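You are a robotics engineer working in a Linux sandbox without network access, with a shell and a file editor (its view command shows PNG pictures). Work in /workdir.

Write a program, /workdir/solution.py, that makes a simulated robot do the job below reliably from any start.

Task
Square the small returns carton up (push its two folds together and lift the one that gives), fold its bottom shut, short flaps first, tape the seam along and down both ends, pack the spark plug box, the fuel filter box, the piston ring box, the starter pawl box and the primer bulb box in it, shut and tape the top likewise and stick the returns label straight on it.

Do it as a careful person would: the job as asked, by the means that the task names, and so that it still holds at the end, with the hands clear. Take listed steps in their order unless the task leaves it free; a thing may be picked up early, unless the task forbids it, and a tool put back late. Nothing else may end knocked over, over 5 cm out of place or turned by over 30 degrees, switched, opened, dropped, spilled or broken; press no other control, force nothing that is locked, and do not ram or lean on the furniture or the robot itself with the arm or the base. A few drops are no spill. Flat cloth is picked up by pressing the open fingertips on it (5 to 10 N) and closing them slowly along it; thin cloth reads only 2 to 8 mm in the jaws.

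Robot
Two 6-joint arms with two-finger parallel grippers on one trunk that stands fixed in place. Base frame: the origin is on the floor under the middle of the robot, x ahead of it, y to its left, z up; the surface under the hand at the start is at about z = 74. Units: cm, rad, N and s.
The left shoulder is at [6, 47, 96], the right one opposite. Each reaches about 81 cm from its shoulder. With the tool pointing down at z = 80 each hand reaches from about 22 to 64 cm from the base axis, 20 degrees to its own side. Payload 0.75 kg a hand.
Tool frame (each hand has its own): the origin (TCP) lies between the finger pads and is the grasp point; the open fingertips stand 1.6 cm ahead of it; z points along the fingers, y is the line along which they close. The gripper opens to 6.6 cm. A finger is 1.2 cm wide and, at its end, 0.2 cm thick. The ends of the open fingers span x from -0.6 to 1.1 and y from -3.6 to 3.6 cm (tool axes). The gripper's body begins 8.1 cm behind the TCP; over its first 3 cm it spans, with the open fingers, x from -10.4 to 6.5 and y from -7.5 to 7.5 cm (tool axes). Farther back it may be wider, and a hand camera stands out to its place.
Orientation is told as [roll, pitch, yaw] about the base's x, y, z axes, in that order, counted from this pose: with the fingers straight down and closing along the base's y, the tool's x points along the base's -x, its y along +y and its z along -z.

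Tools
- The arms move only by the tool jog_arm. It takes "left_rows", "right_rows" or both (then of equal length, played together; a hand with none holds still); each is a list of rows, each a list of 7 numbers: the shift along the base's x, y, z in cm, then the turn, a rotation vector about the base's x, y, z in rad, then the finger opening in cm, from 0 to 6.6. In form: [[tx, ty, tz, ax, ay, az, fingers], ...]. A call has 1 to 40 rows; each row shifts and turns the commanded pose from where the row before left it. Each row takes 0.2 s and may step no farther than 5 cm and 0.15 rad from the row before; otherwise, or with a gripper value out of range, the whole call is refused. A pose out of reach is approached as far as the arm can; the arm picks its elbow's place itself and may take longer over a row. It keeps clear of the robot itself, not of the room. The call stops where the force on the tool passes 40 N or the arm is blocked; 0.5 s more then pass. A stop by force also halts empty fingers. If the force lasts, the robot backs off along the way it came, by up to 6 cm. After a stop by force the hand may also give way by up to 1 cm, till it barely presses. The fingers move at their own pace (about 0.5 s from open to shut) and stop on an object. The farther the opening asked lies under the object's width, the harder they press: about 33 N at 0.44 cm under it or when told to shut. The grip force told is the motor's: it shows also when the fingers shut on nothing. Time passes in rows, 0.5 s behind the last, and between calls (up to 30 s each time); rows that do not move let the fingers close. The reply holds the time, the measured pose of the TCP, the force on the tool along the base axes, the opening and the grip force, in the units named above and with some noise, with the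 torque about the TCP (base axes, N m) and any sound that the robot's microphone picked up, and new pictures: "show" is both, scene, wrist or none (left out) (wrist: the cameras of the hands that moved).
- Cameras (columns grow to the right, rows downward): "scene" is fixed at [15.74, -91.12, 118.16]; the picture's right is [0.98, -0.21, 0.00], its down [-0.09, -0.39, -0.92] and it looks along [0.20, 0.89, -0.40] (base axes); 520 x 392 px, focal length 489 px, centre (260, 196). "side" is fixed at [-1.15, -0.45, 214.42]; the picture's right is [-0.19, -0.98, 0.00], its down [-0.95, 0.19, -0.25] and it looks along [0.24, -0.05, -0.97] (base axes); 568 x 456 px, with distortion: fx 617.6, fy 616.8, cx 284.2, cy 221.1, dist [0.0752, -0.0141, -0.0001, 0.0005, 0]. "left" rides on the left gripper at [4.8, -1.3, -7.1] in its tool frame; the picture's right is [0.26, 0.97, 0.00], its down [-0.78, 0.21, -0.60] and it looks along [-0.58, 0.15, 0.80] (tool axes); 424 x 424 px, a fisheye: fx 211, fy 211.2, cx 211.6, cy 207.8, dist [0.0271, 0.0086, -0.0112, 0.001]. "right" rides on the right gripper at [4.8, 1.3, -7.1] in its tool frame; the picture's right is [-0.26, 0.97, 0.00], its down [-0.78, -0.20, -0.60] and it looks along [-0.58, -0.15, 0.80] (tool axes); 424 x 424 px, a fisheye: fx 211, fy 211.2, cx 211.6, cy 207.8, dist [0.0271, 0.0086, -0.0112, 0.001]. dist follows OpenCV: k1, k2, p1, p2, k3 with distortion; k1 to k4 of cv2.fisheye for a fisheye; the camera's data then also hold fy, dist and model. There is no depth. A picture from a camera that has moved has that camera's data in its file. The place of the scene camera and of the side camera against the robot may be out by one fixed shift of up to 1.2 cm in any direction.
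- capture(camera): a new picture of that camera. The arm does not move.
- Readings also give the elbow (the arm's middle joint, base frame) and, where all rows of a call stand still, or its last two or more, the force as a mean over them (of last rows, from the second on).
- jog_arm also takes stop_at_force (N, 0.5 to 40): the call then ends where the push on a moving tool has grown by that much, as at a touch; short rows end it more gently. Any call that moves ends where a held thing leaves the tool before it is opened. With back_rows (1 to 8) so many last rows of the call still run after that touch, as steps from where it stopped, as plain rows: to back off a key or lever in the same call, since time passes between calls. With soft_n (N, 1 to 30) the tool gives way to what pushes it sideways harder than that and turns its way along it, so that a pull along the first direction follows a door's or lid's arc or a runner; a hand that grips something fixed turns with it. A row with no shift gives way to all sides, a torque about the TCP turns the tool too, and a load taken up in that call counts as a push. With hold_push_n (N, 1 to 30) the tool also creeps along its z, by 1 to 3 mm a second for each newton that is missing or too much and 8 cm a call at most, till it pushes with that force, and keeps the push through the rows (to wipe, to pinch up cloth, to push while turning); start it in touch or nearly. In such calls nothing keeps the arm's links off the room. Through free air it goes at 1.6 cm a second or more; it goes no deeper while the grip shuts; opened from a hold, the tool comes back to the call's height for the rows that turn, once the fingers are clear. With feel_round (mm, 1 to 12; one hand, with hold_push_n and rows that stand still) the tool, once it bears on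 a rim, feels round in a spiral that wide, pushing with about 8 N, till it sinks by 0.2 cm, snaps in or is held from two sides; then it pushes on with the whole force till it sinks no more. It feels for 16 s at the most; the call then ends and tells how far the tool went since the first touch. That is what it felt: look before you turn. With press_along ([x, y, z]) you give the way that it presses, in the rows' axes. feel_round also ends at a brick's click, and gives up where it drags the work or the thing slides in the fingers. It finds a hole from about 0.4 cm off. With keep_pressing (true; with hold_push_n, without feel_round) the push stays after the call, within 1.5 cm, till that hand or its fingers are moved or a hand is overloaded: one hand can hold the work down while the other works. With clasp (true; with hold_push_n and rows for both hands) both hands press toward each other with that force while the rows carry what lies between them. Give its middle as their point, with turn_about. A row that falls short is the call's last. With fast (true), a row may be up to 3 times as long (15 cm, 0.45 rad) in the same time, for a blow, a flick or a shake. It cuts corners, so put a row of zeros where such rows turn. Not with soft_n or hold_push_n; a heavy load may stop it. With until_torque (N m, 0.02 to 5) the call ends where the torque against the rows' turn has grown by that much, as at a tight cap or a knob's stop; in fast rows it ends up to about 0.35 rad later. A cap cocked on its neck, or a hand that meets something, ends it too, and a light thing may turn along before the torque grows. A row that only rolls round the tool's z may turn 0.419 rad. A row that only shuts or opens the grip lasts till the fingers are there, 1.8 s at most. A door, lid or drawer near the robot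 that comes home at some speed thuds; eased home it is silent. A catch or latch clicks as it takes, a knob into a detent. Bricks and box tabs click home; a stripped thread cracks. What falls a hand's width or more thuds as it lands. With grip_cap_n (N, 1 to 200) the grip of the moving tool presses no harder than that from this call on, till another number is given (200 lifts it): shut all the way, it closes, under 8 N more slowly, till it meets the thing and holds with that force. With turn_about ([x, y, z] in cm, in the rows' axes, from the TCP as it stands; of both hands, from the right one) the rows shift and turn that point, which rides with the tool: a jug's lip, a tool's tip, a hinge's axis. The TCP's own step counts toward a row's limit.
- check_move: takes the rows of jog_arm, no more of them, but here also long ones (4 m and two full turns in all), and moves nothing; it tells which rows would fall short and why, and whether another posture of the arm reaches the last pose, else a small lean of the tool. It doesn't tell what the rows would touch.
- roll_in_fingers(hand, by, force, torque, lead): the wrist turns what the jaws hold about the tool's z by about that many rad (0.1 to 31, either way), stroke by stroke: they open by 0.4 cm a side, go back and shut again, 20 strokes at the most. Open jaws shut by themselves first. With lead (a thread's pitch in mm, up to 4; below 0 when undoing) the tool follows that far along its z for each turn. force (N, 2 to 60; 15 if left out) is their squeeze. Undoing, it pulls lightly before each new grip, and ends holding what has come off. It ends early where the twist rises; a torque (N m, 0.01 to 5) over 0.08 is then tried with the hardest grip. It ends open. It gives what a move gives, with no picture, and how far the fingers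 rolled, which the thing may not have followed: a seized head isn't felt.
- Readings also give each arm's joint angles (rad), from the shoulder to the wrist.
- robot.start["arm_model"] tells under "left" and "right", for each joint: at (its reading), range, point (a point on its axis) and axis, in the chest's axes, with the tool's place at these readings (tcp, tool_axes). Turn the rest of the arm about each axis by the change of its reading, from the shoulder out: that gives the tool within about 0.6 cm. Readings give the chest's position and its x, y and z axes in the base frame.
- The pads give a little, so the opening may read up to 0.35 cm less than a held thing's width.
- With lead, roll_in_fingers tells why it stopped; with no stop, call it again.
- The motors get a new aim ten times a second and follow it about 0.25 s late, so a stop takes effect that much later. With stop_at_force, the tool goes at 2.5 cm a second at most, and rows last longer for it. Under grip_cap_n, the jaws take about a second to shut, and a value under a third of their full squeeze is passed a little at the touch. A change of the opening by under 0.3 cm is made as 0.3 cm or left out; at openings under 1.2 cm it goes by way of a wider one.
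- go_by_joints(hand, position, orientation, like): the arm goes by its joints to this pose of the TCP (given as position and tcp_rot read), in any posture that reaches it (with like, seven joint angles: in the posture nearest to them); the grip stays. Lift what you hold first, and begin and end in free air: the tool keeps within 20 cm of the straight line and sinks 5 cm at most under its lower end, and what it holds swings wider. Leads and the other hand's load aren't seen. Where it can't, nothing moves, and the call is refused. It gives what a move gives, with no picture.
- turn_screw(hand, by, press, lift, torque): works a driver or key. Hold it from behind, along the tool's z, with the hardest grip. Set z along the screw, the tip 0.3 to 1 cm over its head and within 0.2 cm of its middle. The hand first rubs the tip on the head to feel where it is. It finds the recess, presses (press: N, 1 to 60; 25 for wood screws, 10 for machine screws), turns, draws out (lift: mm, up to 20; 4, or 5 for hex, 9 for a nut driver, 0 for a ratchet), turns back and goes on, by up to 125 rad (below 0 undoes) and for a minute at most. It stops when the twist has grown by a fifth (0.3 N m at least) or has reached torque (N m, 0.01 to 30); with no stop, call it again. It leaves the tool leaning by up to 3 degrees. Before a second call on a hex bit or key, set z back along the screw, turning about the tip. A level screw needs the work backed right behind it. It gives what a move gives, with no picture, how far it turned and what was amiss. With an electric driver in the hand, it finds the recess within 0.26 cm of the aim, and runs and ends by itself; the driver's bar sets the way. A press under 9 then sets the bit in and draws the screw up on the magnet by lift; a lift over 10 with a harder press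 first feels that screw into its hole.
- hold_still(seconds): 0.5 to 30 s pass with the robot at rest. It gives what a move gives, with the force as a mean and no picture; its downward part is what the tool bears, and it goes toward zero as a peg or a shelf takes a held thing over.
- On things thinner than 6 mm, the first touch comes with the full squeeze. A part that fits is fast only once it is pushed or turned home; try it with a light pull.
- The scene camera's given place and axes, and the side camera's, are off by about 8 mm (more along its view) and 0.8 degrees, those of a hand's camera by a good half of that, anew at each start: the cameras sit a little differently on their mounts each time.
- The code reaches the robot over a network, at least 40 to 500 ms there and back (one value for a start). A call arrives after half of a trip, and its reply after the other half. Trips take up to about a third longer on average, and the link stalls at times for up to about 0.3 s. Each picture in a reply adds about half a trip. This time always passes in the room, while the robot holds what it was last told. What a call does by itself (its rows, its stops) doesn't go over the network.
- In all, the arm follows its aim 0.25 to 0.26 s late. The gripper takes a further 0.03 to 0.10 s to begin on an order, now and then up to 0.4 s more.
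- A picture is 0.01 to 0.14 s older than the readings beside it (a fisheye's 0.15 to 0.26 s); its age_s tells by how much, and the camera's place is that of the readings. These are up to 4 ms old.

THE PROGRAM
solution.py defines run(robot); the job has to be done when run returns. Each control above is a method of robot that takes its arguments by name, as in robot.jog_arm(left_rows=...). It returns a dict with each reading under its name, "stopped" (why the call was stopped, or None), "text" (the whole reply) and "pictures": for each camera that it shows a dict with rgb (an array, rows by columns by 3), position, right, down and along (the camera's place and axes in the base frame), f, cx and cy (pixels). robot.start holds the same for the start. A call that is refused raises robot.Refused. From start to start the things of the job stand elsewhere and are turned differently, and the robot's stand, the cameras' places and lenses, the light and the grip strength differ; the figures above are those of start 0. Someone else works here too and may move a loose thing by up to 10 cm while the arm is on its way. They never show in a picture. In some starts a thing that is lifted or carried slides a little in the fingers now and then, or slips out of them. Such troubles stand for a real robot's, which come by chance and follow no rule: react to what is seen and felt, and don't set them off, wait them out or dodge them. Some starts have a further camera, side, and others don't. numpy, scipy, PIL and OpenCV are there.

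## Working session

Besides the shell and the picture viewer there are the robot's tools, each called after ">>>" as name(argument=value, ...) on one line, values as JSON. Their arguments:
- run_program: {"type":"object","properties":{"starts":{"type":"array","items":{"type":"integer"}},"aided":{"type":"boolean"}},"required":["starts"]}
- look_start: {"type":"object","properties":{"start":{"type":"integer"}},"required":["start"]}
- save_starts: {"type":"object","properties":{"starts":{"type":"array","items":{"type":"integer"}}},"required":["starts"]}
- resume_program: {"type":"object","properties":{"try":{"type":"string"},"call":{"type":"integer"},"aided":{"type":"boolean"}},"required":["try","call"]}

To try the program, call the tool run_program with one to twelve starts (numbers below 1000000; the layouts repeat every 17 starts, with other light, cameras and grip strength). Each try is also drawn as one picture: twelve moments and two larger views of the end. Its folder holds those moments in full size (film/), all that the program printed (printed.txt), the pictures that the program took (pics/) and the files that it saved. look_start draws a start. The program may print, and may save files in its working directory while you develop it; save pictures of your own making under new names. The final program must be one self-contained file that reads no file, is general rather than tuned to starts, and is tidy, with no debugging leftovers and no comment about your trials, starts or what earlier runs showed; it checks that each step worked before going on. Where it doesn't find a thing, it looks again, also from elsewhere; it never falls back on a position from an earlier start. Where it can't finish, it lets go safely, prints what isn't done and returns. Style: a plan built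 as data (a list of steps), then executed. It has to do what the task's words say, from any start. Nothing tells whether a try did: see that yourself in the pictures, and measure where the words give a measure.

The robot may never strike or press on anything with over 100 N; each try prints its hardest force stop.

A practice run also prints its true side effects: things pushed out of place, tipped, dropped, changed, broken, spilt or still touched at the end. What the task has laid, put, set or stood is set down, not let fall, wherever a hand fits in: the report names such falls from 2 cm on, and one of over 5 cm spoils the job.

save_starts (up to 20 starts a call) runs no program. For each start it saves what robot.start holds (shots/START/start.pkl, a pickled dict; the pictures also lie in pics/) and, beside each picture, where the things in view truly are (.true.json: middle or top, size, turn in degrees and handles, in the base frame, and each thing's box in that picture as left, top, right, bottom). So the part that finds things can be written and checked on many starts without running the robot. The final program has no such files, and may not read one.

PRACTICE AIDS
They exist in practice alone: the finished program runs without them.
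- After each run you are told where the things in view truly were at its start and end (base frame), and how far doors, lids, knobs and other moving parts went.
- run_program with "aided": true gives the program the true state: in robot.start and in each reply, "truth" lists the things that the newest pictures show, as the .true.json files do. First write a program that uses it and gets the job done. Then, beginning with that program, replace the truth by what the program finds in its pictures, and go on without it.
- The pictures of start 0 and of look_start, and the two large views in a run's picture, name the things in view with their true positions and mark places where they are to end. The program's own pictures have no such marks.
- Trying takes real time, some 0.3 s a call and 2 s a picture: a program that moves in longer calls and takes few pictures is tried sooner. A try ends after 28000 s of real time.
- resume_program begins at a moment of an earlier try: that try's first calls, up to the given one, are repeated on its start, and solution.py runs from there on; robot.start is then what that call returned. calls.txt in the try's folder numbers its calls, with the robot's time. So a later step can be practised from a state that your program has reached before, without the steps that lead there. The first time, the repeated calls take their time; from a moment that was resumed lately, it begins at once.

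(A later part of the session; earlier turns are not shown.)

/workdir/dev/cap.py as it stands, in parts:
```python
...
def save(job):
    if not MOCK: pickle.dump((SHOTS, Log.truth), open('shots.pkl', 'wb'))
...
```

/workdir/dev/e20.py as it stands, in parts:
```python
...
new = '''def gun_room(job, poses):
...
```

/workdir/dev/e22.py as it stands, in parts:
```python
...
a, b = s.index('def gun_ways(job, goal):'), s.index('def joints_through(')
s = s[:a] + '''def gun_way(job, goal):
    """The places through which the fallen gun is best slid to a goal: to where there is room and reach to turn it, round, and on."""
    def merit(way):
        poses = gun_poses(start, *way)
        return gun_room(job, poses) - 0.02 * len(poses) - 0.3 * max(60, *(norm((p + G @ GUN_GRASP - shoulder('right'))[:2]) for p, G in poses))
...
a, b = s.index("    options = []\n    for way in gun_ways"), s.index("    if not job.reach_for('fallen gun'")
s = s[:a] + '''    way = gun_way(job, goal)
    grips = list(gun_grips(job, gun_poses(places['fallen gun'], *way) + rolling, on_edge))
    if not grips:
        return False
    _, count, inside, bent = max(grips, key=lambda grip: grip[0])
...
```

```bash
cd /workdir; sed -n 1,175p src/e_steps.py
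```

```text
# ---------------------------------------------------------------- squaring the carton up

STANDING = MAT + HINGE['long'] + FLAP  # the height of the carton's middle when it stands on its open flaps
UPRIGHT = MAT + RIM  # and when it stands on its shut bottom
SEAM = 122  # the way that the seam runs while both hands and the tape gun work on it
UPSIDE_DOWN = np.column_stack([EY, EX, -EZ])


Taken = collections.namedtuple('Taken', 'name hand width place pose bent')  # a thing in a hand, and where and how it was taken


class Job:
    """What the robot knows."""

    def __init__(self, robot):
        self.hands = Hands(robot, self.obstacles)
        self.eyes = Eyes(self.hands)
        self.carton = None
        self.homes = {}
        self.gun_tilt = 0
        self.held = None
        self.taken = None

    @property
    def spot(self):
        """Where on the mat the carton is worked on: clear of the board behind it, and within reach."""
        x = self.eyes.mat[0]
        return vec(x - np.interp(x, (36, 48), (0.5, 5.5)), 2.5, 0)

    def obstacles(self, but=()):
        return self.eyes.obstacles(but) + (list(self.carton.panels().values()) if self.carton else [])

    def look(self, *walls):
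        """Finds the standing carton anew, and the angles of these walls' upper flaps."""
        self.carton = self.eyes.carton(self.carton, [(wall, self.carton.up) for wall in walls])
        return self.carton

    def parked(self, hand):
        """The hand stands back from the carton, with its camera on it."""
        z = leaning(heading(62 * SIDE[hand]), 45)
        return self.spot + 84 * EZ - 31 * z, tool(z, x=-EZ), OPEN

    def park(self, *hands):
        self.hands.swing(**{hand: self.parked(hand) for hand in hands or HANDS})

    def reach_for(self, name, hand, bent, poses):
        """Swings a hand to the first of the poses() at a thing and moves it on through the others, looking from each.
        Tells whether the thing lay still."""
        self.hands.swing(**{hand: poses()[0]}, bent=bent)
        for k in range(1, len(poses())):
            if not self.eyes.still_there(name, hand):
                return False
            self.hands.settle(**{hand: poses()[k]})
        return self.eyes.still_there(name, hand)

    def take(self, name, hand, *widths):
        """Shuts a hand on a thing, one of whose widths must then be felt."""
        arm = self.hands[hand]
        before = arm.grip
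        self.hands.move(**{hand: (None, None, 0)}, wait=4)
        width = min(widths, key=lambda width: abs(width - arm.opening))
        self.taken = Taken(name, hand, width, self.eyes.places.pop(name), arm.aim, arm.q[4] < 0)
        if not self.holds():
            self.release(before, self.taken.place)
            raise Failed('the jaws do not shut on the %s' % name)

    def holds(self):
        return -0.5 < self.hands[self.taken.hand].opening - self.taken.width < 0.5

    def release(self, opening, place=None):
        """Opens the hand that has taken a thing, which then lies at this place on the table, if at any."""
        arm, name, self.taken = self.hands[self.taken.hand], self.taken.name, None
        arm.load, arm.cargo = EMPTY, np.zeros((0, 3))
        if place is not None:
            self.eyes.places[name] = place
        self.hands.move(**{arm.hand: (None, None, min(OPEN, opening))}, wait=3)


def get_ready(job):
    views = job.eyes.calibrate()
    for name in ('flat carton', 'tape gun', 'label', *BOXES):
        job.eyes.find(name, views[-16 if name == 'flat carton' else -4:])
    job.homes = dict(job.eyes.places)


def on_short_wall(c, hand, along_wall, lean, press):
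    """Open fingertips on a short wall, so far from its front edge, with the tool leaning toward its back edge."""
    middle, out, along, _ = c.wall(hand)
    x = out * sind(lean) - along * cosd(lean)
    return middle + out * (BOARD - press) + along * (along_wall - SHORT / 2) + 0.6 * x, tool(-out * cosd(lean) - along * sind(lean), x=x), OPEN


def askew(c, leans=(4, 4), press=0.3):
    """The hold in which the two hands work the walls against each other."""
    return {'left': on_short_wall(c, 'left', 3.5, leans[0], press), 'right': on_short_wall(c, 'right', 12.5, leans[1], press)}


class Opening:
    """The hands' poses while the flat carton is pushed against the left fingertips, opened to an angle and shifted inward."""

    def __init__(self, place, higher=0.0):
        c = flat_carton(place)
        self.axes, self.higher, self.fold = c.R, higher, vec(*(c.p + ((LONG + SHORT) / 2 + 0.6) * c.seam)[:2], MAT)

    def carton(self, angle, shift=0):
        n = self.axes[:, 0]
        return Carton(self.fold - n * (shift + LONG / 2) + BOARD * EZ + SHORT / 2 * (EZ * sind(angle) - n * cosd(angle)), self.axes, angle)

    def at_folds(self, angle, radius, lift=0.0):
        n = self.axes[:, 0]
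        left = tool(leaning(-n, np.interp(angle, (15, 50), (24, 35))), x=n)
        right = tool(leaning(n, np.interp(angle, (2, 30, 50), (35, 45, 60))), x=-n)
        wall, out = EZ * sind(angle) - n * cosd(angle), -n * sind(angle) - EZ * cosd(angle)
        edge = self.fold - LONG * n + BOARD * EZ + radius * wall + np.interp(angle, (20, 50), (-self.higher, BOARD)) * out
        return {'left': (self.fold + n * 0.6 * (left[:, 0] @ n) + EZ * (lift - 0.15 - 0.6 * left[2, 0]), left, OPEN),
                'right': (edge + 0.6 * right[:, 0] + EZ * lift, right, OPEN)}

    def on_walls(self, angle, shift, left_at, right_at, left_tilt, right_tilt, press=0.2):
        c = self.carton(angle, shift)
        return {'left': on_short_wall(c, 'left', left_at, angle - left_tilt, press),
                'right': on_short_wall(c, 'right', right_at, 180 - angle - right_tilt, press)}

    def on_right_wall(self, angle, radii):
        middle, _, along, _ = self.carton(angle).wall('right')
        return np.array([middle + (radius - SHORT / 2) * along + aside * self.axes[:, 2] for radius in radii for aside in (-7, -4, 0, 4, 7)])

    def lifting(self):
        return [self.at_folds(*row) for row in ((2, 14.2), (8, 14.1), (15, 14.0), (25, 13.9), (40, 14.0), (50, 14.3))]

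    def raising(self):
        return [self.on_walls(*row) for row in ((50, 0, 1, 14.8, 38, 60), (50, 0.5, 3.5, 14.8, 42, 62), (58, 3, 3.5, 14.8, 46, 66), (68, 5.5, 3.5, 14.8, 50, 72),
                                                (80, 7.5, 3.5, 14.8, 55, 85), (90, 8.5, 3.5, 12.5, 60, 85), (100, 8.5, 3.5, 12.5, 64, 76, 0.3))]

    def room(self, solids):
        poses = [self.at_folds(2, 16.6)] + self.lifting() + self.raising()
        points = np.vstack([p + hand_points(grip) @ R.T for pose in poses for p, R, grip in pose.values()])
        return min(solid.distance(points).min() for solid in solids)


def slide_carton(job):
    """Both hands press on the flat carton and slide it to a place on the mat where they have room beside its folds."""
    H, eyes = job.hands, job.eyes
    middle, solids = vec(max(job.spot[0], eyes.mat[0] - 3), eyes.mat[1] - 1.5, 0), eyes.solids(but=['flat carton'])
    merit = lambda place: min(Opening(place).room(solids), 1.5) - 0.12 * norm((place - middle)[:2])
    goal = max((middle + (x, y, 0) for x in (-1.5, 0, 1.5, 3) for y in range(-3, 5)), key=merit)

    def on_top(place, height):
        p, n = vec(*place[:2], MAT + 1 + height), heading(place[2] + 90)
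        return {hand: (p - SIDE[hand] * 11 * n, tool(leaning(SIDE[hand] * n, 25), x=-SIDE[hand] * n), OPEN) for hand in HANDS}

    for attempt in range(5):
        job.park()
        eyes.still_there('flat carton')
        place = eyes.places['flat carton']
        if norm((place - goal)[:2]) < 3 and abs(place[2]) < 4 + attempt and merit(place) > merit(goal) - 0.4 - 0.3 * attempt:
            return
        H.swing(**on_top(place, 8))
        H.move(**on_top(place, 1))
        H.move(**on_top(place, -0.5 - 0.2 * attempt), step=0.6, wait=2)
        H.move(**on_top(goal, -0.5 - 0.2 * attempt), step=0.7, turn=0.03, wait=1)
        H.move(**on_top(goal, 8))
        eyes.places['flat carton'] = goal
    raise Failed('the flat carton does not slide')


def push_folds(job):
    """The left fingertips stop one fold while the right ones push and lift the other, till the carton lies open."""
    H, eyes, higher = job.hands, job.eyes, 0.0
    for _ in range(8):
        slide_carton(job)
        opening = Opening(eyes.places['flat carton'], higher)
        H.swing(**opening.at_folds(2, 16.6, 6))
        if not eyes.still_there('flat carton'):
            continue
        H.settle(**opening.at_folds(2, 16.6, 1.4))
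```

```bash
cd /workdir; python3 - <<'EOF'
from PIL import Image
d='runs/080_start141/pics/'
names=['000_scene','046_left','047_right','050_left','051_right','053_left','054_right','061_right','065_right']
import os
print(sorted(os.listdir(d))[::2][:60])
ims=[Image.open(d+n+'.png').convert('RGB') for n in ['047_right','051_right','054_right','044_right','041_right','037_right']]
W=Image.new('RGB',(424*3,424*2))
for k,im in enumerate(ims): W.paste(im,((k%3)*424,(k//3)*424))
W.save('view/a.png')
EOF
head -60 runs/080_start141/calls.txt | cut -c1-120
```

```text
['000_left.json', '000_right.json', '000_scene.json', '000_side.json', '002_left.json', '003_right.json', '006_left.json', '007_right.json', '009_left.json', '010_right.json', '017_left.json', '018_right.json', '022_left.json', '023_right.json', '026_left.json', '027_right.json', '033_left.json', '034_right.json', '036_left.json', '037_right.json', '040_left.json', '041_right.json', '043_left.json', '044_right.json', '046_left.json', '047_right.json', '050_left.json', '051_right.json', '053_left.json', '054_right.json', '060_left.json', '061_right.json', '064_left.json', '065_right.json', '067_left.json', '068_right.json', '075_left.json', '076_right.json', '080_left.json', '081_right.json', '084_left.json', '085_right.json', '091_left.json', '092_right.json', '094_left.json', '095_right.json', '098_left.json', '099_right.json', '101_left.json', '102_right.json', '104_left.json', '105_right.json', '107_left.json', '109_right.json', '111_left.json', '112_right.json']
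1 2.6 s jog_arm
2 2.8 s capture
3 3.0 s capture
4 8.7 s jog_arm
5 8.8 s capture
6 9.1 s capture
7 13.0 s jog_arm
8 13.1 s capture
9 13.3 s capture
10 16.7 s jog_arm
11 18.0 s go_by_joints
12 19.3 s go_by_joints
13 23.0 s jog_arm
14 23.1 s capture
15 23.3 s capture
16 32.1 s jog_arm
17 36.6 s jog_arm
18 36.7 s capture
19 36.9 s capture
20 42.1 s jog_arm
21 42.2 s capture
22 42.4 s capture
23 44.0 s jog_arm
24 45.2 s go_by_joints
25 46.4 s go_by_joints
26 50.1 s jog_arm
27 50.3 s capture
28 50.5 s capture
29 52.2 s jog_arm
30 52.3 s capture
31 52.5 s capture
32 65.6 s jog_arm
33 65.8 s capture
34 66.0 s capture
35 67.7 s jog_arm
36 67.8 s capture
37 68.0 s capture
38 70.4 s jog_arm
39 70.5 s capture
40 70.8 s capture
41 73.1 s jog_arm
42 73.2 s capture
43 73.4 s capture
44 75.4 s jog_arm
45 75.5 s capture
46 75.8 s capture
47 78.7 s jog_arm
48 82.1 s jog_arm
49 84.8 s jog_arm
50 84.9 s capture
51 85.1 s capture
52 91.0 s jog_arm
53 91.1 s capture
54 91.3 s capture
55 95.2 s jog_arm
56 95.4 s capture
57 95.6 s capture
58 98.9 s jog_arm
59 100.3 s go_by_joints
60 101.7 s go_by_joints
```

View /workdir/view/a.png

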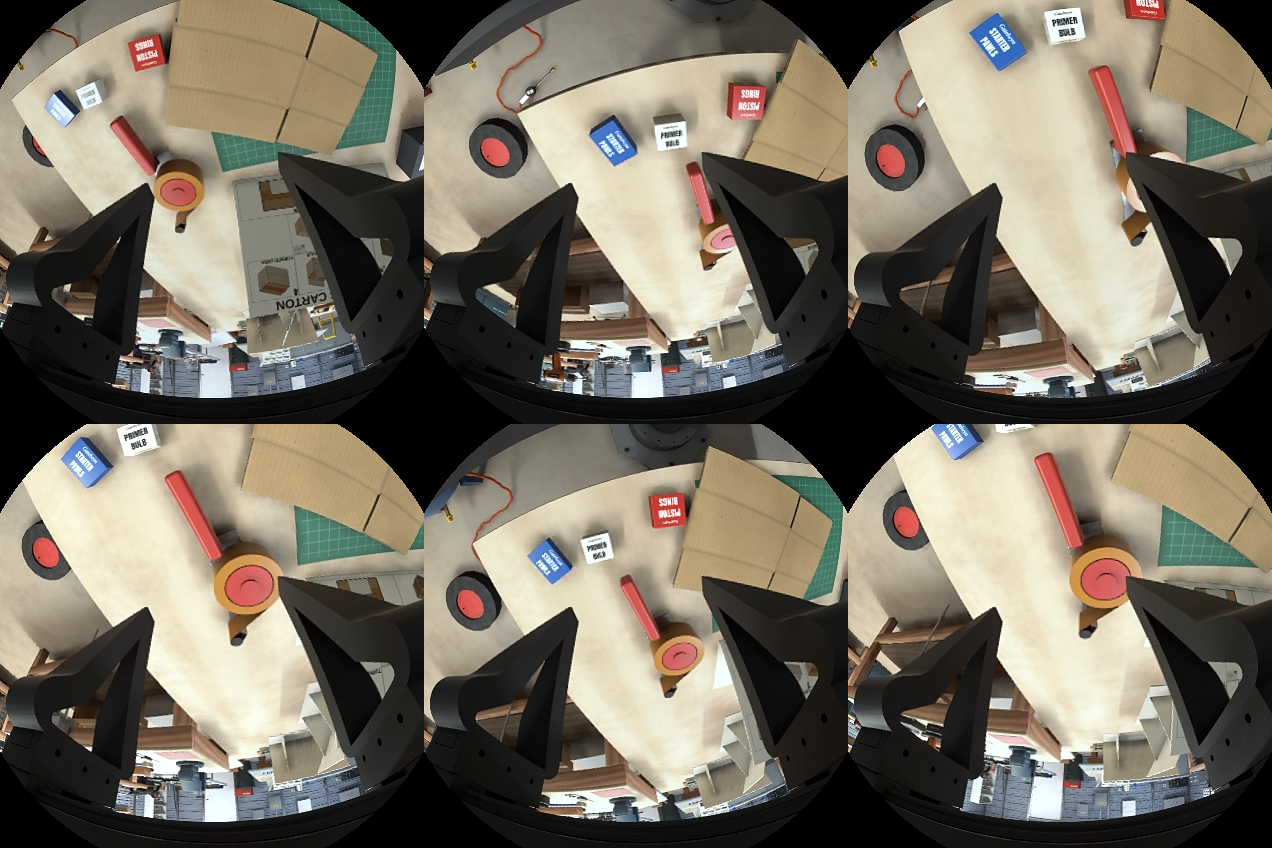

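```bash
cd /workdir; cat src/d1_camera.py; cat dev/v9.py
```

```text
# ---------------------------------------------------------------- the hands' cameras

MAT_HALF, MAT_GRID = vec(16, 21), 2.0


def sample(image, pixels):
    """The image's values at these pixels (column, row); zero outside it."""
    flat = np.clip(pixels.reshape(-1, 2), -9, 999).astype(np.float32)
    rows = np.vstack([flat, np.zeros((1024 - len(flat) % 1024, 2), np.float32)]).reshape(-1, 1024, 2)
    values = cv2.remap(image, rows, None, cv2.INTER_LINEAR).reshape(-1, *image.shape[2:])
    return values[:len(flat)].reshape(pixels.shape[:-1] + image.shape[2:])


def ramp(value, zero, one):
    return np.clip((value - zero) / (one - zero), 0, 1)


def shades(tone):
    """From the logarithms of red, green and blue: how light a colour is, how red against green, and how yellow against blue."""
    r, g, b = np.moveaxis(tone, -1, 0)
    return (r + g + b) / 3, r - g, g - b


class View:
    """A picture of a hand's fisheye camera, and where that camera truly was."""

    def __init__(self, arm, other, picture):
        self.arm, self.other = copy.copy(arm), copy.copy(other)
        rgb = cv2.GaussianBlur(picture['rgb'].astype(np.float32), (0, 0), 0.6) + 10
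        self.tone = np.log(rgb)
        self.slopes = [cv2.Sobel(rgb, -1, *order, scale=1 / 8) for order in ((1, 0), (0, 1))]
        self.focal, self.centre, self.dist = vec(picture['f'], picture['fy']), vec(picture['cx'], picture['cy']), np.array(picture['dist'])
        p, R = arm.told
        axes = Rotation.from_matrix(np.column_stack([picture['right'], picture['down'], picture['along']])).as_matrix()
        self.seat = R.T @ (picture['position'] - p), R.T @ axes
        self.place()
        self.mask()

    def place(self):
        (p, R), mount = self.arm.pose, self.arm.mount
        self.p, self.R = p + R @ (self.seat[0] + mount[3:]), R @ turned(mount[:3]) @ self.seat[1]

    def stretch(self, angle):
        k, square = self.dist, angle * angle
        return 1 + square * (k[0] + square * (k[1] + square * (k[2] + square * k[3])))

    def project(self, points):
        q = (points - self.p) @ self.R
        aside = np.hypot(q[..., 0], q[..., 1]) + 1e-9
        angle = np.minimum(np.arctan2(aside, q[..., 2]), 1.5)
        return q[..., :2] * (angle * self.stretch(angle) / aside)[..., None] * self.focal + self.centre

    def rays(self, pixels):
        m = (pixels - self.centre) / self.focal
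        radius = angle = np.linalg.norm(m, axis=-1, keepdims=True) + 1e-9
        for _ in range(4):
            angle = radius / self.stretch(angle)
        return np.concatenate([m / radius * np.sin(angle), np.cos(angle)], -1) @ self.R.T

    def on_level(self, pixels, z):
        """Where these pixels' rays come down to a height."""
        rays = self.rays(pixels)
        return self.p + rays * ((z - self.p[2]) / np.minimum(rays[..., 2:], -0.02))

    def normals(self, points, along):
        """For points on lines: their pixels, and the picture's direction square to each line."""
        pixels = self.project(points)
        t = self.project(points + 0.05 * along) - pixels
        return pixels, t[..., ::-1] * vec(-1, 1) / (np.linalg.norm(t, axis=-1, keepdims=True) + 1e-9)

    def blank(self, points):
        """Leaves out of the picture what a convex thing with these points covers."""
        points = points[(points - self.p) @ self.R[:, 2] > 0]
        if len(points):
            hull = cv2.convexHull(self.project(points).astype(np.int32))
            cv2.fillConvexPoly(self.clear, hull, 0)
            cv2.polylines(self.clear, [hull], True, 0, 11)

    def mask(self):
        """Marks what is clear to see: all but the picture's rim, the hand's own fingers and the other arm."""
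        self.clear = np.zeros(self.tone.shape[:2], np.float32)
        cv2.circle(self.clear, self.centre.astype(int), int(1.08 * self.focal[0]), 1, -1)
        self.clear[[0, -1]] = self.clear[:, [0, -1]] = 0
        (p, R), other, fingers = self.arm.pose, self.other, hand_points(self.arm.opening + 0.01)[:108]
        for side in (-1, 1):
            self.blank(p + fingers[fingers[:, 1] * side > 0] @ R.T)
        for solid in arm_solids(other.hand, other.joints + other.offset, other.opening):
            self.blank(solid.corners())


def is_mat(tone):
    light, red, yellow = shades(tone)
    return ramp(red, -0.1, -0.25) * ramp(yellow, -0.1, 0) * ramp(light, 3.2, 3.6)


def is_warm(tone):
    light, red, _ = shades(tone)
    return ramp(red, 0, 0.06) * ramp(light, 3.9, 4.2)


def mat_outline(view):
    """Pixels on the edge of the green in a picture, and a step outward from each."""
    green = cv2.GaussianBlur(cv2.morphologyEx(is_mat(view.tone), cv2.MORPH_CLOSE, np.ones((5, 5))), (0, 0), 2)
    pixels = np.vstack([np.zeros((0, 1, 2))] + [c for c in cv2.findContours(np.uint8(green > 0.5), cv2.RETR_LIST, cv2.CHAIN_APPROX_NONE)[0] if len(c) > 60])[::4, 0]
    out = np.column_stack([sample(green, pixels - d) - sample(green, pixels + d) for d in np.eye(2)])
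    out /= np.linalg.norm(out, axis=1, keepdims=True) + 1e-9
    keep = (is_warm(sample(view.tone, pixels + 4 * out)) > 0.5) & (sample(view.clear, pixels + 4 * out) > 0.9)
    return pixels[keep], out[keep]


def mat_edges(view, outline, middle):
    """Pairs the outline's pixels with the mat's four edges: points from the mat's middle, their pixels and the picture's normals there."""
    pixels, out = outline
    at = view.on_level(pixels, MAT) - middle
    along = view.on_level(pixels + out[:, ::-1] * vec(-1, 1), MAT) - middle - at
    across = np.abs(along[:, 1::-1]) > 0.95 * np.linalg.norm(along, axis=1, keepdims=True)
    outward = (view.on_level(pixels + out, MAT) - middle - at)[:, :2] * at[:, :2] > 0
    keep = (across & outward & (np.abs(np.abs(at[:, :2]) - MAT_HALF) < 12) & (np.abs(at[:, 1::-1]) < MAT_HALF[::-1] + 8)).any(1)
    at[:, :2] = np.where(across, np.sign(at[:, :2]) * MAT_HALF, at[:, :2])
    return at[keep], pixels[keep], view.normals(at[keep] + middle, along[keep])[1]


def mat_lines(view, middle, reach):
    """Finds the mat's printed lines and its edges near where they should be, and tells them like mat_edges."""
    points, ways = [], []
    for k, way in enumerate((EX, EY)):
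        for a in np.arange(-MAT_HALF[k], MAT_HALF[k] + 0.1, MAT_GRID):
            row = [a * way + b * (EX + EY - way) for b in np.arange(1 - MAT_HALF[1 - k], MAT_HALF[1 - k], MAT_GRID)]
            points, ways = points + row, ways + [way * (1 if a > 0 else -1)] * len(row)
    points, ways, steps = np.array(points), np.array(ways), np.linspace(-reach - 0.3, reach + 0.3, 21)
    along, rim = np.cross(EZ, ways), (np.abs(points[:, :2]) == MAT_HALF).any(1)
    pixels = view.project(middle + points[:, None, None] + steps[:, None, None] * ways[:, None, None] + vec(-0.45, -0.15, 0.15, 0.45)[:, None] * along[:, None, None])
    tone = sample(view.tone, pixels).mean(2)
    light, green = np.exp(tone[..., :2]).mean(2), is_mat(tone)
    response = np.where(rim[:, None], np.gradient(light, axis=1), light - (light[:, :1] + light[:, -1:]) / 2)
    best = response[:, 1:-1].argmax(1) + 1
    a, b, c = np.take_along_axis(response, best[:, None] + (-1, 0, 1), 1).T
    shift = steps[best] + (steps[1] - steps[0]) * np.clip((a - c) / (2 * (a - 2 * b + c) - 1e-9), -1, 1)
    keep = (b > 4) & (green[:, 0] > 0.8) & np.where(rim, is_warm(tone[:, -1]) > 0.8, (green[:, -1] > 0.8) & (green.min(1) > 0.1))
    keep &= (sample(view.clear, pixels).min((1, 2)) > 0.9) & (np.linalg.norm(pixels[:, 0, 0] - pixels[:, -1, 0], axis=1) > 7 * (reach + 0.3))
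    return points[keep], *view.normals(middle + points[keep] + shift[keep, None] * ways[keep], along[keep])


def calibrate(views):
    """From pictures of the mat: each arm's flaws, the mat's middle, and how well they fit in pixels."""
    spread = np.r_[FLAWS, FLAWS, 8, 8]
    outlines = [mat_outline(view) for view in views]
    guess = np.median(np.vstack([view.on_level(pixels, MAT) for view, (pixels, _) in zip(views, outlines)]), axis=0)

    def apply(x):
        flaws = dict(zip(HANDS, (x * spread)[:-2].reshape(2, -1)))
        for view in views:
            view.arm.calibrate(flaws[view.arm.hand])
            view.place()
        return flaws, guess + vec(*(x * spread)[-2:], 0)

    def misfits(x):
        middle = apply(x)[1]
        return np.concatenate([((view.project(at + middle) - pixels) * normals).sum(1) for view, (at, pixels, normals) in zip(views, pairs)])

    x = np.zeros(len(spread))
    for scale, reach in ((30, 0), (15, 0), (8, 0), (4, 0), (2, 0), (1.5, 0), (1.5, 0.6), (1, 0.5), (0.6, 0.4), (0.6, 0.4)):
        middle = apply(x)[1]
        pairs = [mat_lines(view, middle, reach) if reach else mat_edges(view, outline, middle) for view, outline in zip(views, outlines)]
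        J = np.column_stack([misfits(x + 1e-3 * d) for d in np.eye(len(x))])
        r, step = misfits(x), np.zeros(len(x))
        J = (J - r[:, None]) / 1e-3
        for _ in range(8):
            weights = 0.2 / (scale ** 2 + (r + J @ step) ** 2)
            step = -np.linalg.solve(J.T @ (J * weights[:, None]) + np.eye(len(x)), J.T @ (r * weights) + x)
        x = x + step
    r = misfits(x)
    return *apply(x), np.median(np.abs(r)) if len(r) > 500 else 9.0


# the last left views of each 059 run, cropped on the carton
exec(open('/workdir/dev/vload.py').read())
def unpack(v):
    if isinstance(v, tuple) and v and isinstance(v[0], str) and v[0] == "@T": return v
    if isinstance(v, tuple) and len(v) == 3 and isinstance(v[0], str) and v[0] == '@':
        o = object.__new__(globals()[v[1]]); o.__dict__.update({k: unpack(x) for k, x in v[2].items()}); return o
    if isinstance(v, dict): return {k: unpack(x) for k, x in v.items()}
    if isinstance(v, list): return [unpack(x) for x in v]
    return v
class Run:
    def __init__(s, run, start):
        s.d = '/workdir/runs/%03d_start%d' % (run, start); V, s.looks, s.shift = pickle.load(open(s.d + '/views.pkl', 'rb')); s.V = V
        s.files = {}
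        fs = sorted(glob.glob(s.d + '/pics/*_left.png') + glob.glob(s.d + '/pics/*_right.png'))
        sums = {int(cv2.imread(f).sum()): f for f in fs}
        for n, v in V.items(): s.files[n] = sums.get(v['sum'])
    def view(s, n):
        v = s.V[n]; arms = unpack(v['arms']); h = v['hand']
        return View(arms[h], arms[HANDS[h == 'left']], {**v['picture'], 'rgb': cv2.imread(s.files[n])[..., ::-1]})
    def of(s, step): return [n for n, v in s.V.items() if v['step'] == step]
def strip(v, c, part, k=9, half=5):
    """rectified picture of the top (part 0) or an end wall (+1 near / -1 far), seam running left-right"""
    t = np.arange(-half * k, half * k)[:, None, None] / k
    if part == 0: s = np.arange(-12 * k, 12 * k)[None, :, None] / k; P = c.top + s * c.seam + t * c.across
    else:
        h = np.arange(-1 * k, 8 * k)[None, :, None] / k; m, out, along, _ = [w for w in (c.wall('left'), c.wall('right')) if w[1] @ c.seam * part > 0][0]
        P = m + out * BOARD + (RIM - h) * EZ + t * along * np.sign(along @ c.across)
    im = np.exp(sample(v.tone, v.project(P))) - 10
    im = im * (150 / np.median(im[..., 0]))
    return np.uint8(np.clip(im, 0, 255))[..., ::-1]
def carton_looks(r, step): return [l for l in r.looks if l['kind'] == 'carton' and l['step'] == step]
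```

```bash
cd /workdir; cat mk.sh; ls runs/*/views.pkl | sed 's/runs.//; s/_start/:/; s/.views.pkl//' | tr '\n' ' '; cat dev/vload.py; grep -n "views.pkl" -B12 -A3 dev/aid.py | head -70; df -h /workdir | tail -1
```

```text
#!/bin/bash
# ./mk.sh STOP [TRACE] [TRUE_GUN] [extra files]: the practice build
stop=$1; trace=${2:-0}; gun=${3:-0}; shift 3
cat src/[a-f]*.py "$@" dev/aid.py > solution.py
echo "STOP, TRACE, TRUE_GUN = '$stop', $trace, $gun" >> solution.py
059:1 059:10 059:12 059:13 059:16 059:2 059:3 059:7 060:1 060:10 060:11 060:4 060:6 060:7 060:8 060:9 061:1 061:11 061:7 062:1 062:20 062:26 063:34 063:36 063:38 063:39 063:40 063:42 063:44 063:46 063:47 063:48 063:49 063:50 064:34 065:34 066:1 066:2 066:3 066:4 066:5 066:6 067:5 068:42 070:51 070:53 070:62 070:63 070:64 070:65 070:66 070:67 070:69 070:71 070:74 070:76 071:62 071:64 071:66 071:69 071:74 071:76 071:77 071:78 071:80 071:82 071:85 071:87 073:94 073:97 074:100 074:101 074:102 074:103 074:104 074:105 074:106 074:107 074:108 074:109 074:110 074:94 076:112 076:113 076:117 077:1 078:3 078:4 078:5 078:6 078:7 078:9 import pickle, glob, time, sys, os
for _f in ['a_geometry', 'b_arms', 'c_carton'] + [os.path.basename(f)[:-3] for f in sorted(glob.glob('/workdir/src/d[12]_*.py'))]: exec(compile(open('/workdir/src/%s.py' % _f).read(), _f, 'exec'))
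np.set_printoptions(precision=2, suppress=True, linewidth=200)
def arm_of(s, h, cal=None):
    a = object.__new__(Arm); a.hand = h; a.joints = s['joints'][h]; a.told = s['told'][h]; a.opening = s['opening'][h]
    a.calibrate(cal[h] if cal else FLAWS * 0); return a
def shots(start): return pickle.load(open(glob.glob('/workdir/runs/05[789]_start%d/shots.pkl' % start)[0], 'rb'))
def bgr(v, gamma=1): return np.uint8(255 * np.clip((np.exp(v.tone) - 10) / 255, 0, 1) ** gamma)[..., ::-1].copy()
def sheet(ims, cols, name='a'):
    H, W = max(i.shape[0] for i in ims), max(i.shape[1] for i in ims)
    ims = [cv2.copyMakeBorder(i, 0, H - i.shape[0], 0, W - i.shape[1], 0) for i in ims]; ims += [ims[0] * 0] * (-len(ims) % cols)
    cv2.imwrite('/workdir/view/%s.png' % name, np.vstack([np.hstack(ims[i:i + cols]) for i in range(0, len(ims), cols)]))
def view_of(s, cal):
    return View(arm_of(s, s['hand'], cal), arm_of(s, [h for h in HANDS if h != s['hand']][0], cal), s['picture'])
def overlay(v, parts, crop=None, scale=2, mask=True, gamma=0.8, centre=None):
    im = bgr(v, gamma)
    if mask: im[(v.clear < .5) & ((np.indices(v.clear.shape).sum(0) % 4) == 0)] = (255, 0, 255)
    im = cv2.resize(im, None, fx=scale, fy=scale, interpolation=cv2.INTER_CUBIC)
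    if parts:
        px = v.project(seen_marks(v, parts, list(parts))[0](parts))
        for p in px: cv2.circle(im, tuple(np.rint((p + .5) * scale - .5).astype(int)), 1 if scale > 1.4 else 0, (255, 255, 0), -1)
    if crop:
        c = (v.project(np.mean([p.p for p in parts.values()], 0) if centre is None else centre) * scale).astype(int); n = int(crop * scale); c = np.clip(c - n // 2, 0, len(im) - n); im = im[c[1]:c[1] + n, c[0]:c[0] + n]
    return im
231-                out.append('\nGAVE UP %s #%d: %s' % (name, Log.calls, '; '.join(Log.notes)[-NOTE_LENGTH:])); let_go(job); break
232-        except Exception as e:
233-            log(traceback.format_exc()); out.append('\nCRASHED %s #%d: %r %s' % (name, Log.calls, e, '; '.join(Log.notes)[-NOTE_LENGTH:])); break
234-        if name == 'ready' and not MOCK: after_ready(job)
235-        if MOCK: Log.notes += ['%s%.1f' % kv for kv in Log.near.items() if kv[1] < 1.5]; Log.near = {}
236-        else:
237-            job.hands.call('hold_still', seconds=0.5)
238-            pickle.dump((pack(job), name, Log.calls, Log.shift), open('/workdir/state/%s.pkl' % key(Log.last), 'wb'))
239-        log('== %s: call %d t%.0f' % (name, Log.calls, Log.last['time']))
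240-        if Log.notes: out.append('%s[%s]' % (name[:7], '; '.join(Log.notes)[:NOTE_LENGTH]))
241-        if name == STOP: break
242-    print(' '.join(out), 'END %s #%d t%.0f' % (name, Log.calls, Log.last['time']))
243:    if not MOCK: pickle.dump((Log.views, Log.looks, Log.shift), open('views.pkl', 'wb'))
244-_best_grasp = best_grasp
245-def best_grasp(job, name, *a):
246-    t = time.process_time(); r = _best_grasp(job, name, *a); log('   grasp', r, '%.1fs' % (time.process_time() - t))
/dev/vda        252G  9.1G   73G  12% /
```

```bash
cd /workdir; grep -n "^def \|^class " src/e_steps.py | sed -n 20,80p; sed -n '/^def gun_room/,/^def tape_seam/p' src/e_steps.py | head -230
```

```text
383:def on_long_flaps(c, angle, off, tilt, inside=False):
395:def fold_long_flaps(job):
417:def spread_flaps(job):
441:def gun_axes(travel, lean):
447:def holding(job, roller, axes):
453:def rearing(job, place, share):
462:def gun_aloft(job, place):
468:def show_gun(job):
474:def check_grip(job):
481:def take_gun(job):
509:def lift_gun(job):
516:def return_gun(job):
532:def gun_room(job, poses):
540:def gun_poses(*keys):
546:def gun_way(job, goal):
559:def joints_through(arm, poses, bent):
570:def gun_grips(job, poses, on_edge):
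587:def lead_gun(job, home):
622:def fingertips_at_gun(job, strokes):
641:def tip_gun(job):
653:def drag_gun(job, home):
669:def recover_gun(job):
692:def hold_seam(job):
702:class Roller:
748:def roll_tape(job):
775:def taped_halves(job):
788:def tape_seam(job):
815:def on_box(job, name, grasp):
823:def best_grasp(job, name, tilts, rolls, onwards, shifts):
841:def take_box(job, name, grasp, shifts):
864:def set_box_down(job, shift):
873:def fetch_box(job, name):
890:def find_box(job, name):
908:def pack_box(job, name):
940:def take_label(job):
967:def label_place(c):
972:def dab(job, s):
980:def lay_label(job):
1002:def press_label(job):
def gun_room(job, poses):
    """By how much the fallen gun, on its way through these poses, keeps more than its due distance from the things and the table's edge."""
    outline = np.vstack([part.corners()[::3] for part in gun_parts(np.zeros(3), np.eye(3)).values()])
    gaps = [solid.distance(np.array([p + outline @ G.T for p, G in poses])).min(1) for solid in job.obstacles(['fallen gun'])[1:]]
    gaps = np.min(gaps + [[(p + G @ ROLL - job.eyes.mat)[1] + TABLE_EDGE - ROLL_RADIUS for p, G in poses]], axis=0)
    return (gaps - np.minimum(2, gaps[0] + 0.4 * np.arange(len(poses)))).min()


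def gun_poses(*keys):
    """The fallen gun's poses in small steps through these places."""
    steps = [x for a, b in zip(keys, keys[1:]) for x in np.linspace(a, b, math.ceil(norm((b - a) / (2, 2, 10, 1, 5, 10))), False)]
    return [fallen(x) for x in (*steps, keys[-1])]


def gun_way(job, goal):
    """The places through which the fallen gun is best slid to a goal: to where there is room and reach to turn it, round, and on."""
    def merit(way):
        poses = gun_poses(start, *way)
        return gun_room(job, poses) - 0.02 * len(poses) - 0.3 * max(60, *(norm((p + G @ GUN_GRASP - shoulder('right'))[:2]) for p, G in poses))

    start = job.eyes.places['fallen gun']
    least, roll = wrap(goal[2] - start[2]), start[5] + wrap(goal[5] - start[5])
    vias = [start[:2]] + [goal[:2] + (x, y) for x in (-12, -6, 0, 6, 12) for y in (-14, -7, 0)]
    return max(([at_rest(place, roll) for place in ((*via, start[2]), (*via, start[2] + turn), (*goal[:2], start[2] + turn))]
                for turn in (least, least - math.copysign(360, least)) for via in vias), key=merit)


def joints_through(arm, poses, bent):
    """The arm's joint angles for as many of these poses as it gets through, one after the other, with ease."""
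    qs = []
    for pose in poses:
        q, margin = arm.joints_for(*pose, qs[-1] if qs else None, bent and not qs)
        if min(margin, arm.ease(q)) < 0.03 or qs and np.abs(q - qs[-1]).max() > 0.7:
            break
        qs.append(q)
    return qs


def gun_grips(job, poses, on_edge):
    """The grips from above, on the roll of a gun that stands on its edge or else on its handle, that lead it some way through these poses.
    Each has its merit, the number of poses that it gets through, the hand's pose in the gun's axes and the bend of its wrist."""
    (p, G), parts, others = poses[0], KINDS['fallen gun'].shape(job.eyes.places['fallen gun']), job.obstacles(['fallen gun'])[1:]
    closing, beside = (G[:, 2], [parts['handle']]) if on_edge else (G[:, 1], [parts['roll'], parts['plate']])
    down = unit(closing * closing[2] - EZ)
    places = [parts['roll'].p - 0.25 * closing - 3.4 * down] if on_edge else [parts['handle'].p + u * G[:, 0] + 1.2 * down for u in (2.7, -0.5, -4)]
    for at, lean, skew, side, bent in itertools.product(places, (0, -15, 15, -28, 28, -42, 42), (0, -12, 12, -24, 24), (-1, 1), (False, True)):
        R = rot(np.cross(closing, down), skew) @ tool(rot(closing, lean) @ down, y=side * closing)
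        inside = G.T @ (at - p), G.T @ R
        qs = joints_through(job.hands['right'], [(at - 8 * R[:, 2], R)] + [(a + A @ inside[0], A @ inside[1]) for a, A in poses], bent)
        if len(qs) > min(5, len(poses)) and clearance('right', qs[:2], hand_points(OPEN), beside).min() > 0.6:
            count = np.argmin(np.r_[clearance('right', qs, hand_points(5)[::2], others) > 0.3, False]) - 1
            if count >= min(5, len(poses)):
                yield count - abs(lean) / 40 - abs(skew) / 3 - norm(at - p) / 8 - bent / 2, count, inside, bent


def lead_gun(job, home):
    """Takes the fallen gun and slides it as far as can be toward its own place. Unless it lies right side up, it is rolled on there by
    a quarter turn. Tells whether the hand could take it."""
    def hand_at(pose, back=0):
        return pose[0] + pose[1] @ (inside[0] - back * inside[1][:, 2]), pose[1] @ inside[1]

    H, places = job.hands, job.eyes.places
    quarters = round(places['fallen gun'][5] / 90) % 4
    on_edge = quarters % 2
    goal, along = at_rest(home + (0, 7 * on_edge, 0), 90 * quarters), heading(home[2])
    (p, G), rim = fallen(goal), vec(*goal[:2], TABLE) + np.cross(along, EZ) * (2.7 if on_edge else ROLL_RADIUS)
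    rolling = [(rim + rot(along, angle) @ (p - rim), rot(along, angle) @ G) for angle in np.linspace(0, 60 if on_edge else 80, 9) if quarters]
    way = gun_way(job, goal)
    grips = list(gun_grips(job, gun_poses(places['fallen gun'], *way) + rolling, on_edge))
    if not grips:
        return False
    _, count, inside, bent = max(grips, key=lambda grip: grip[0])
    if not job.reach_for('fallen gun', 'right', bent, lambda: [(*hand_at(fallen(places['fallen gun']), 8), OPEN)]):
        return True
    poses = gun_poses(places['fallen gun'], *way)
    poses, rolling = poses[:count], rolling if count > len(poses) + 6 else ()
    H.settle(right=hand_at(poses[0], 4.5), step=1.5)
    H.move(right=hand_at(poses[0]), step=1.0, wait=1)
    if norm(H['right'].error) < 1.2:
        with contextlib.suppress(Failed):
            job.take('fallen gun', 'right', 5.45 if on_edge else GUN_WIDTH)
    taken = bool(job.taken)
    if taken:
        H.move(right=[hand_at(pose) for pose in (*((p + 1.2 * on_edge * EZ, G) for p, G in poses), poses[-1], *rolling)], step=1.2, turn=0.07, wait=1)
        job.release(OPEN)
    p, R = H['right'].aim
    H.move(right=[(p - 5 * R[:, 2],), within_reach('right', p - 6 * R[:, 2] + 6 * EZ, R)], step=2)
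    return taken


def fingertips_at_gun(job, strokes):
    """Brings the shut fingertips to the start of the best of these strokes (merit, start, shift) that the hand can make. Tells its shift."""
    H, others, options = job.hands, job.obstacles(['fallen gun']), []
    gun = KINDS['fallen gun'].shape(job.eyes.places['fallen gun']).values()
    for (merit, start, shift), lean, aside, spin in itertools.product(strokes, (10, 25, 40, 55), (0, -45, 45), (0, -90, 90)):
        z = leaning(heading(azimuth(start - shoulder('right')) + aside), lean)
        R = rot(z, spin) @ tool(z, x=-EZ)
        qs = joints_through(H['right'], [(start + move, R) for move in (6 * EZ, 0, shift / 3, shift / 1.5, shift, shift + 6 * EZ)], False)
        if len(qs) == 6:
            room = min(clearance('right', qs, hand_points(0), others).min(), clearance('right', qs[:2], hand_points(0), gun).min(), 1)
            options += [(merit + 3 * room - lean / 50 - abs(spin) / 300, start, shift, R)] * int(room > 0)
    if not options:
        raise Failed('the fallen gun lies out of reach')
    _, start, shift, R = max(options, key=lambda option: option[0])
    H.swing(right=(start + 6 * EZ, R, 0))
    H.settle(right=(start,), step=1.0)
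    return shift


def tip_gun(job):
    """Pushes the gun that stands on its edge over, so that it lies right side up if there is room and reach for that."""
    x, strokes = job.eyes.places['fallen gun'], []
    for side in (1, -1):
        way = side * unit(fallen(x)[1][:, 2] * vec(-1, -1, 0))
        flat = at_rest((*x[:2] + 8 * way[:2], x[2]), x[5] + wrap(90 - 90 * side - x[5]))
        merit = 2 * side + 1.5 * min(0, gun_room(job, gun_poses(x, flat)) + 2) - max(68, norm(flat[:2] - shoulder('right')[:2]))
        strokes += [(merit, vec(*x[:2], x[3] + 4.5) - off * way, (off + 4) * way) for off in (4.5, 6, 8)]
    job.hands.shift(right=fingertips_at_gun(job, strokes), step=0.6)
    job.hands.shift(right=6 * EZ)


def drag_gun(job, home):
    """Presses the fingertips on the flat gun's roll and drags it so that its handle comes nearer to where that belongs."""
    H, x, strokes = job.hands, job.eyes.places['fallen gun'], []
    handle, goal = (KINDS['fallen gun'].shape(place)['handle'].p for place in (x, at_rest(home, 0)))
    for shift in (length * heading(way) for length in (6, 12, 18) for way in range(0, 360, 20)):
        merit = gun_room(job, gun_poses(x, x + (*shift, 0, 0, 0))) - 0.3 * norm(handle + shift - goal)
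        strokes.append((merit, vec(*x[:2], x[3] + 4.2) + 2 * unit(shift), shift))
    shift = fingertips_at_gun(job, sorted(strokes, key=lambda stroke: stroke[0])[-8:])
    for _ in range(6):
        H.move(right=(H['right'].aim[0] - 0.7 * EZ,), wait=1)
        if H['right'].error[2] > 0.9:
            break
    H.shift(right=shift, step=0.8)
    H.shift(right=8 * EZ)


def recover_gun(job):
    """Finds the gun after it has left the hand, and brings it back to its place, right side up."""
    eyes, offset = job.eyes, lambda turn: (rot(EZ, turn) @ ROLL) * vec(1, 1, 0)
    home = job.homes['tape gun'] + offset(job.homes['tape gun'][2])
    for _ in range(9):
        views = eyes.survey(FAR_SURVEY, ['right'])
        eyes.find('fallen gun', views)
        for name in BOXES:
            if name in eyes.places and hand_for(eyes.places[name]) == 'right':
                eyes.spot(name, views, eyes.places[name])
        x = eyes.places['fallen gun']
        if norm((x[:2] - home[:2]) / 4) < 1 and np.abs(wrap((x - at_rest(home, 0))[2:]) / (15, 1, 6, 8)).max() < 1:
            eyes.places['tape gun'] = eyes.places.pop('fallen gun')[:3] - offset(x[2])
            return
        if lead_gun(job, home):
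            continue
        if abs(sind(x[5])) > 0.7:
            tip_gun(job)
        else:
            drag_gun(job, home)
    raise Failed('the tape gun cannot be brought back to its place')


def hold_seam(job):
    """The left fingertips press both long flaps shut, toward the seam's near end."""
    H, c = job.hands, job.carton
    R = tool(leaning(-c.seam, 35), x=c.seam)
    at = c.top + 8.3 * c.seam + 0.25 * EZ
    H.swing(left=(at + 9 * EZ, R, OPEN))
    H.settle(left=(at + 6.5 * EZ,))
    H.move(left=(at - 2.2 * EZ,), step=0.8, wait=1)


class Roller:
    """Steers the gun's roller in the seam's plane: s along the seam from its middle, h above the carton's top."""

    def __init__(self, job):
        self.job, self.hands, self.top, self.seam, self.across = job, job.hands, job.carton.top, job.carton.seam, job.carton.across
        self.snug = job.hands['right'].opening
        self.aside = 0.0

    def pose(self, s, h, lean):
        return holding(self.job, self.top + s * self.seam + h * EZ + self.aside * self.across, gun_axes(self.seam, lean))

    def flattest(self, h):
        """The lean at the far wall: as near level as the roll's room above the mat allows, since a slanted gun prises the jaws open."""
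        room = lambda lean: self.top[2] + h + (gun_axes(self.seam, lean) @ (ROLL - ROLLER))[2] - ROLL_RADIUS - MAT
        return next((lean for lean in range(-72, -55) if room(lean) > 0.85), -55)

    def where(self):
        p, R = self.hands['right'].pose
        d = p + R @ self.job.held[0] - self.top
        return vec(d @ self.seam, d[2], d @ self.across)

    def go(self, *points, step=0.5):
        self.hands.move(right=[self.pose(*point) for point in points], step=step, turn=0.05, wait=1)
        if abs(self.hands['right'].opening - self.snug) > 0.25:
            raise Failed('the tape gun has twisted in the fingers')
        return self.where()

    def steer(self, *points):
        """A move in touch, after which the aim is shifted against the roller's drift from the seam."""
        s, h, off = self.go(*points)
        self.aside = np.clip(self.aside - 0.7 * off, -2, 2)
        return vec(s, h)

    def press(self, face, way, lean, bends, slide=vec(0, 0)):
        """Presses the roller on a face, with the arm giving way by more and more cm, until the tape is heard to stick; tells the aim that does it."""
        aim, bend, depth, before = face, 0, 0, self.hands['right'].opening
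        self.hands.heard('rip')
        for k, wanted in enumerate(bends):
            depth += wanted - bend
            aim = face + depth * way + k * slide
            bend = (aim - self.steer((*aim, lean))) @ way
            if self.hands.heard('rip') or self.hands['right'].opening > before + 0.06:
                break
        return aim


def roll_tape(job):
    """Rolls the tape up the far end and along the seam to beyond its middle, and cuts it off."""
    H, roller = job.hands, Roller(job)
    end, r = SEAM_END, ROLLER_RADIUS
    H.move(right=roller.pose(-end - 6, 0, -40), step=2, turn=0.06)
    H.settle(right=roller.pose(-end - 4, -3.6, roller.flattest(-4.4)), step=1.5, turn=0.06, tolerance=0.3)
    roller.aside = -0.5
    for h in (-4.4, -2.4, -0.5):
        lean = roller.flattest(h)
        roller.go((-end - r - 0.8, h + 0.6, lean))
        s, h = roller.press(vec(-end - r, h), vec(1, 0), lean, (1.0, 1.3, 1.6, 1.9), vec(0, -0.1))
        roller.go((-end - r - 0.8, h, lean))
    roller.aside = -0.5
    roller.go((-end - r - 0.5, 2, -50), (-end + 0.6, 2.4, -8))
```

```bash
cd /workdir; grep -n "NAMES\|'ready'" dev/aid.py | cut -c1-420 | head; tail -45 runs/080_start139/calls.txt | cut -c1-160; ls runs/080_start139/
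```

```text
194:SHORT_NAMES = 'ready open stand square short1 swing1 long1 tape1 over swing2 spread spark fuel piston starter primer short2 long2 tape2 swing3 label1 label2 label3'.split()
195:assert len(SHORT_NAMES) == len(PLAN)
225:        thaw(job, state); job.homes = job.homes or {**job.eyes.places, 'tape gun': job.gun_home}; done = SHORT_NAMES.index({'spark plug box': 'spark'}.get(name, name))
227:    for name, step in list(zip(SHORT_NAMES, PLAN))[done + 1:]:
234:        if name == 'ready' and not MOCK: after_ready(job)
441 1142.6 s jog_arm
442 1144.9 s jog_arm
443 1146.2 s jog_arm
444 1147.5 s jog_arm
445 1148.8 s jog_arm
446 1150.1 s jog_arm
447 1151.4 s jog_arm
448 1155.3 s jog_arm
449 1156.8 s jog_arm
450 1159.1 s jog_arm
451 1159.5 s capture
452 1161.3 s jog_arm
453 1161.7 s capture
454 1163.8 s jog_arm
455 1164.2 s capture
456 1166.7 s jog_arm
457 1167.1 s capture
458 1197.5 s jog_arm
459 1197.9 s capture
460 1199.8 s jog_arm
461 1201.2 s jog_arm
462 1202.4 s jog_arm
463 1203.8 s jog_arm
464 1205.8 s jog_arm
465 1208.1 s jog_arm
466 1217.0 s jog_arm
467 1219.8 s jog_arm
468 1222.1 s jog_arm
469 1224.4 s jog_arm
470 1229.7 s jog_arm
471 1230.1 s capture
472 1232.0 s jog_arm
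473 1232.4 s capture
474 1234.5 s jog_arm
475 1234.9 s capture
476 1237.3 s jog_arm
477 1237.8 s capture
478 1265.8 s jog_arm
479 1266.2 s capture
480 1268.1 s jog_arm
481 1269.4 s jog_arm
482 1271.5 s jog_arm
483 1273.8 s jog_arm
484 1278.7 s jog_arm
485 1281.0 s jog_arm
calls.txt
film
film.png
pics
printed.txt
solution.py
```

```bash
cd /workdir; ./mk.sh tape1 0 0
```

```text
(no output)
```

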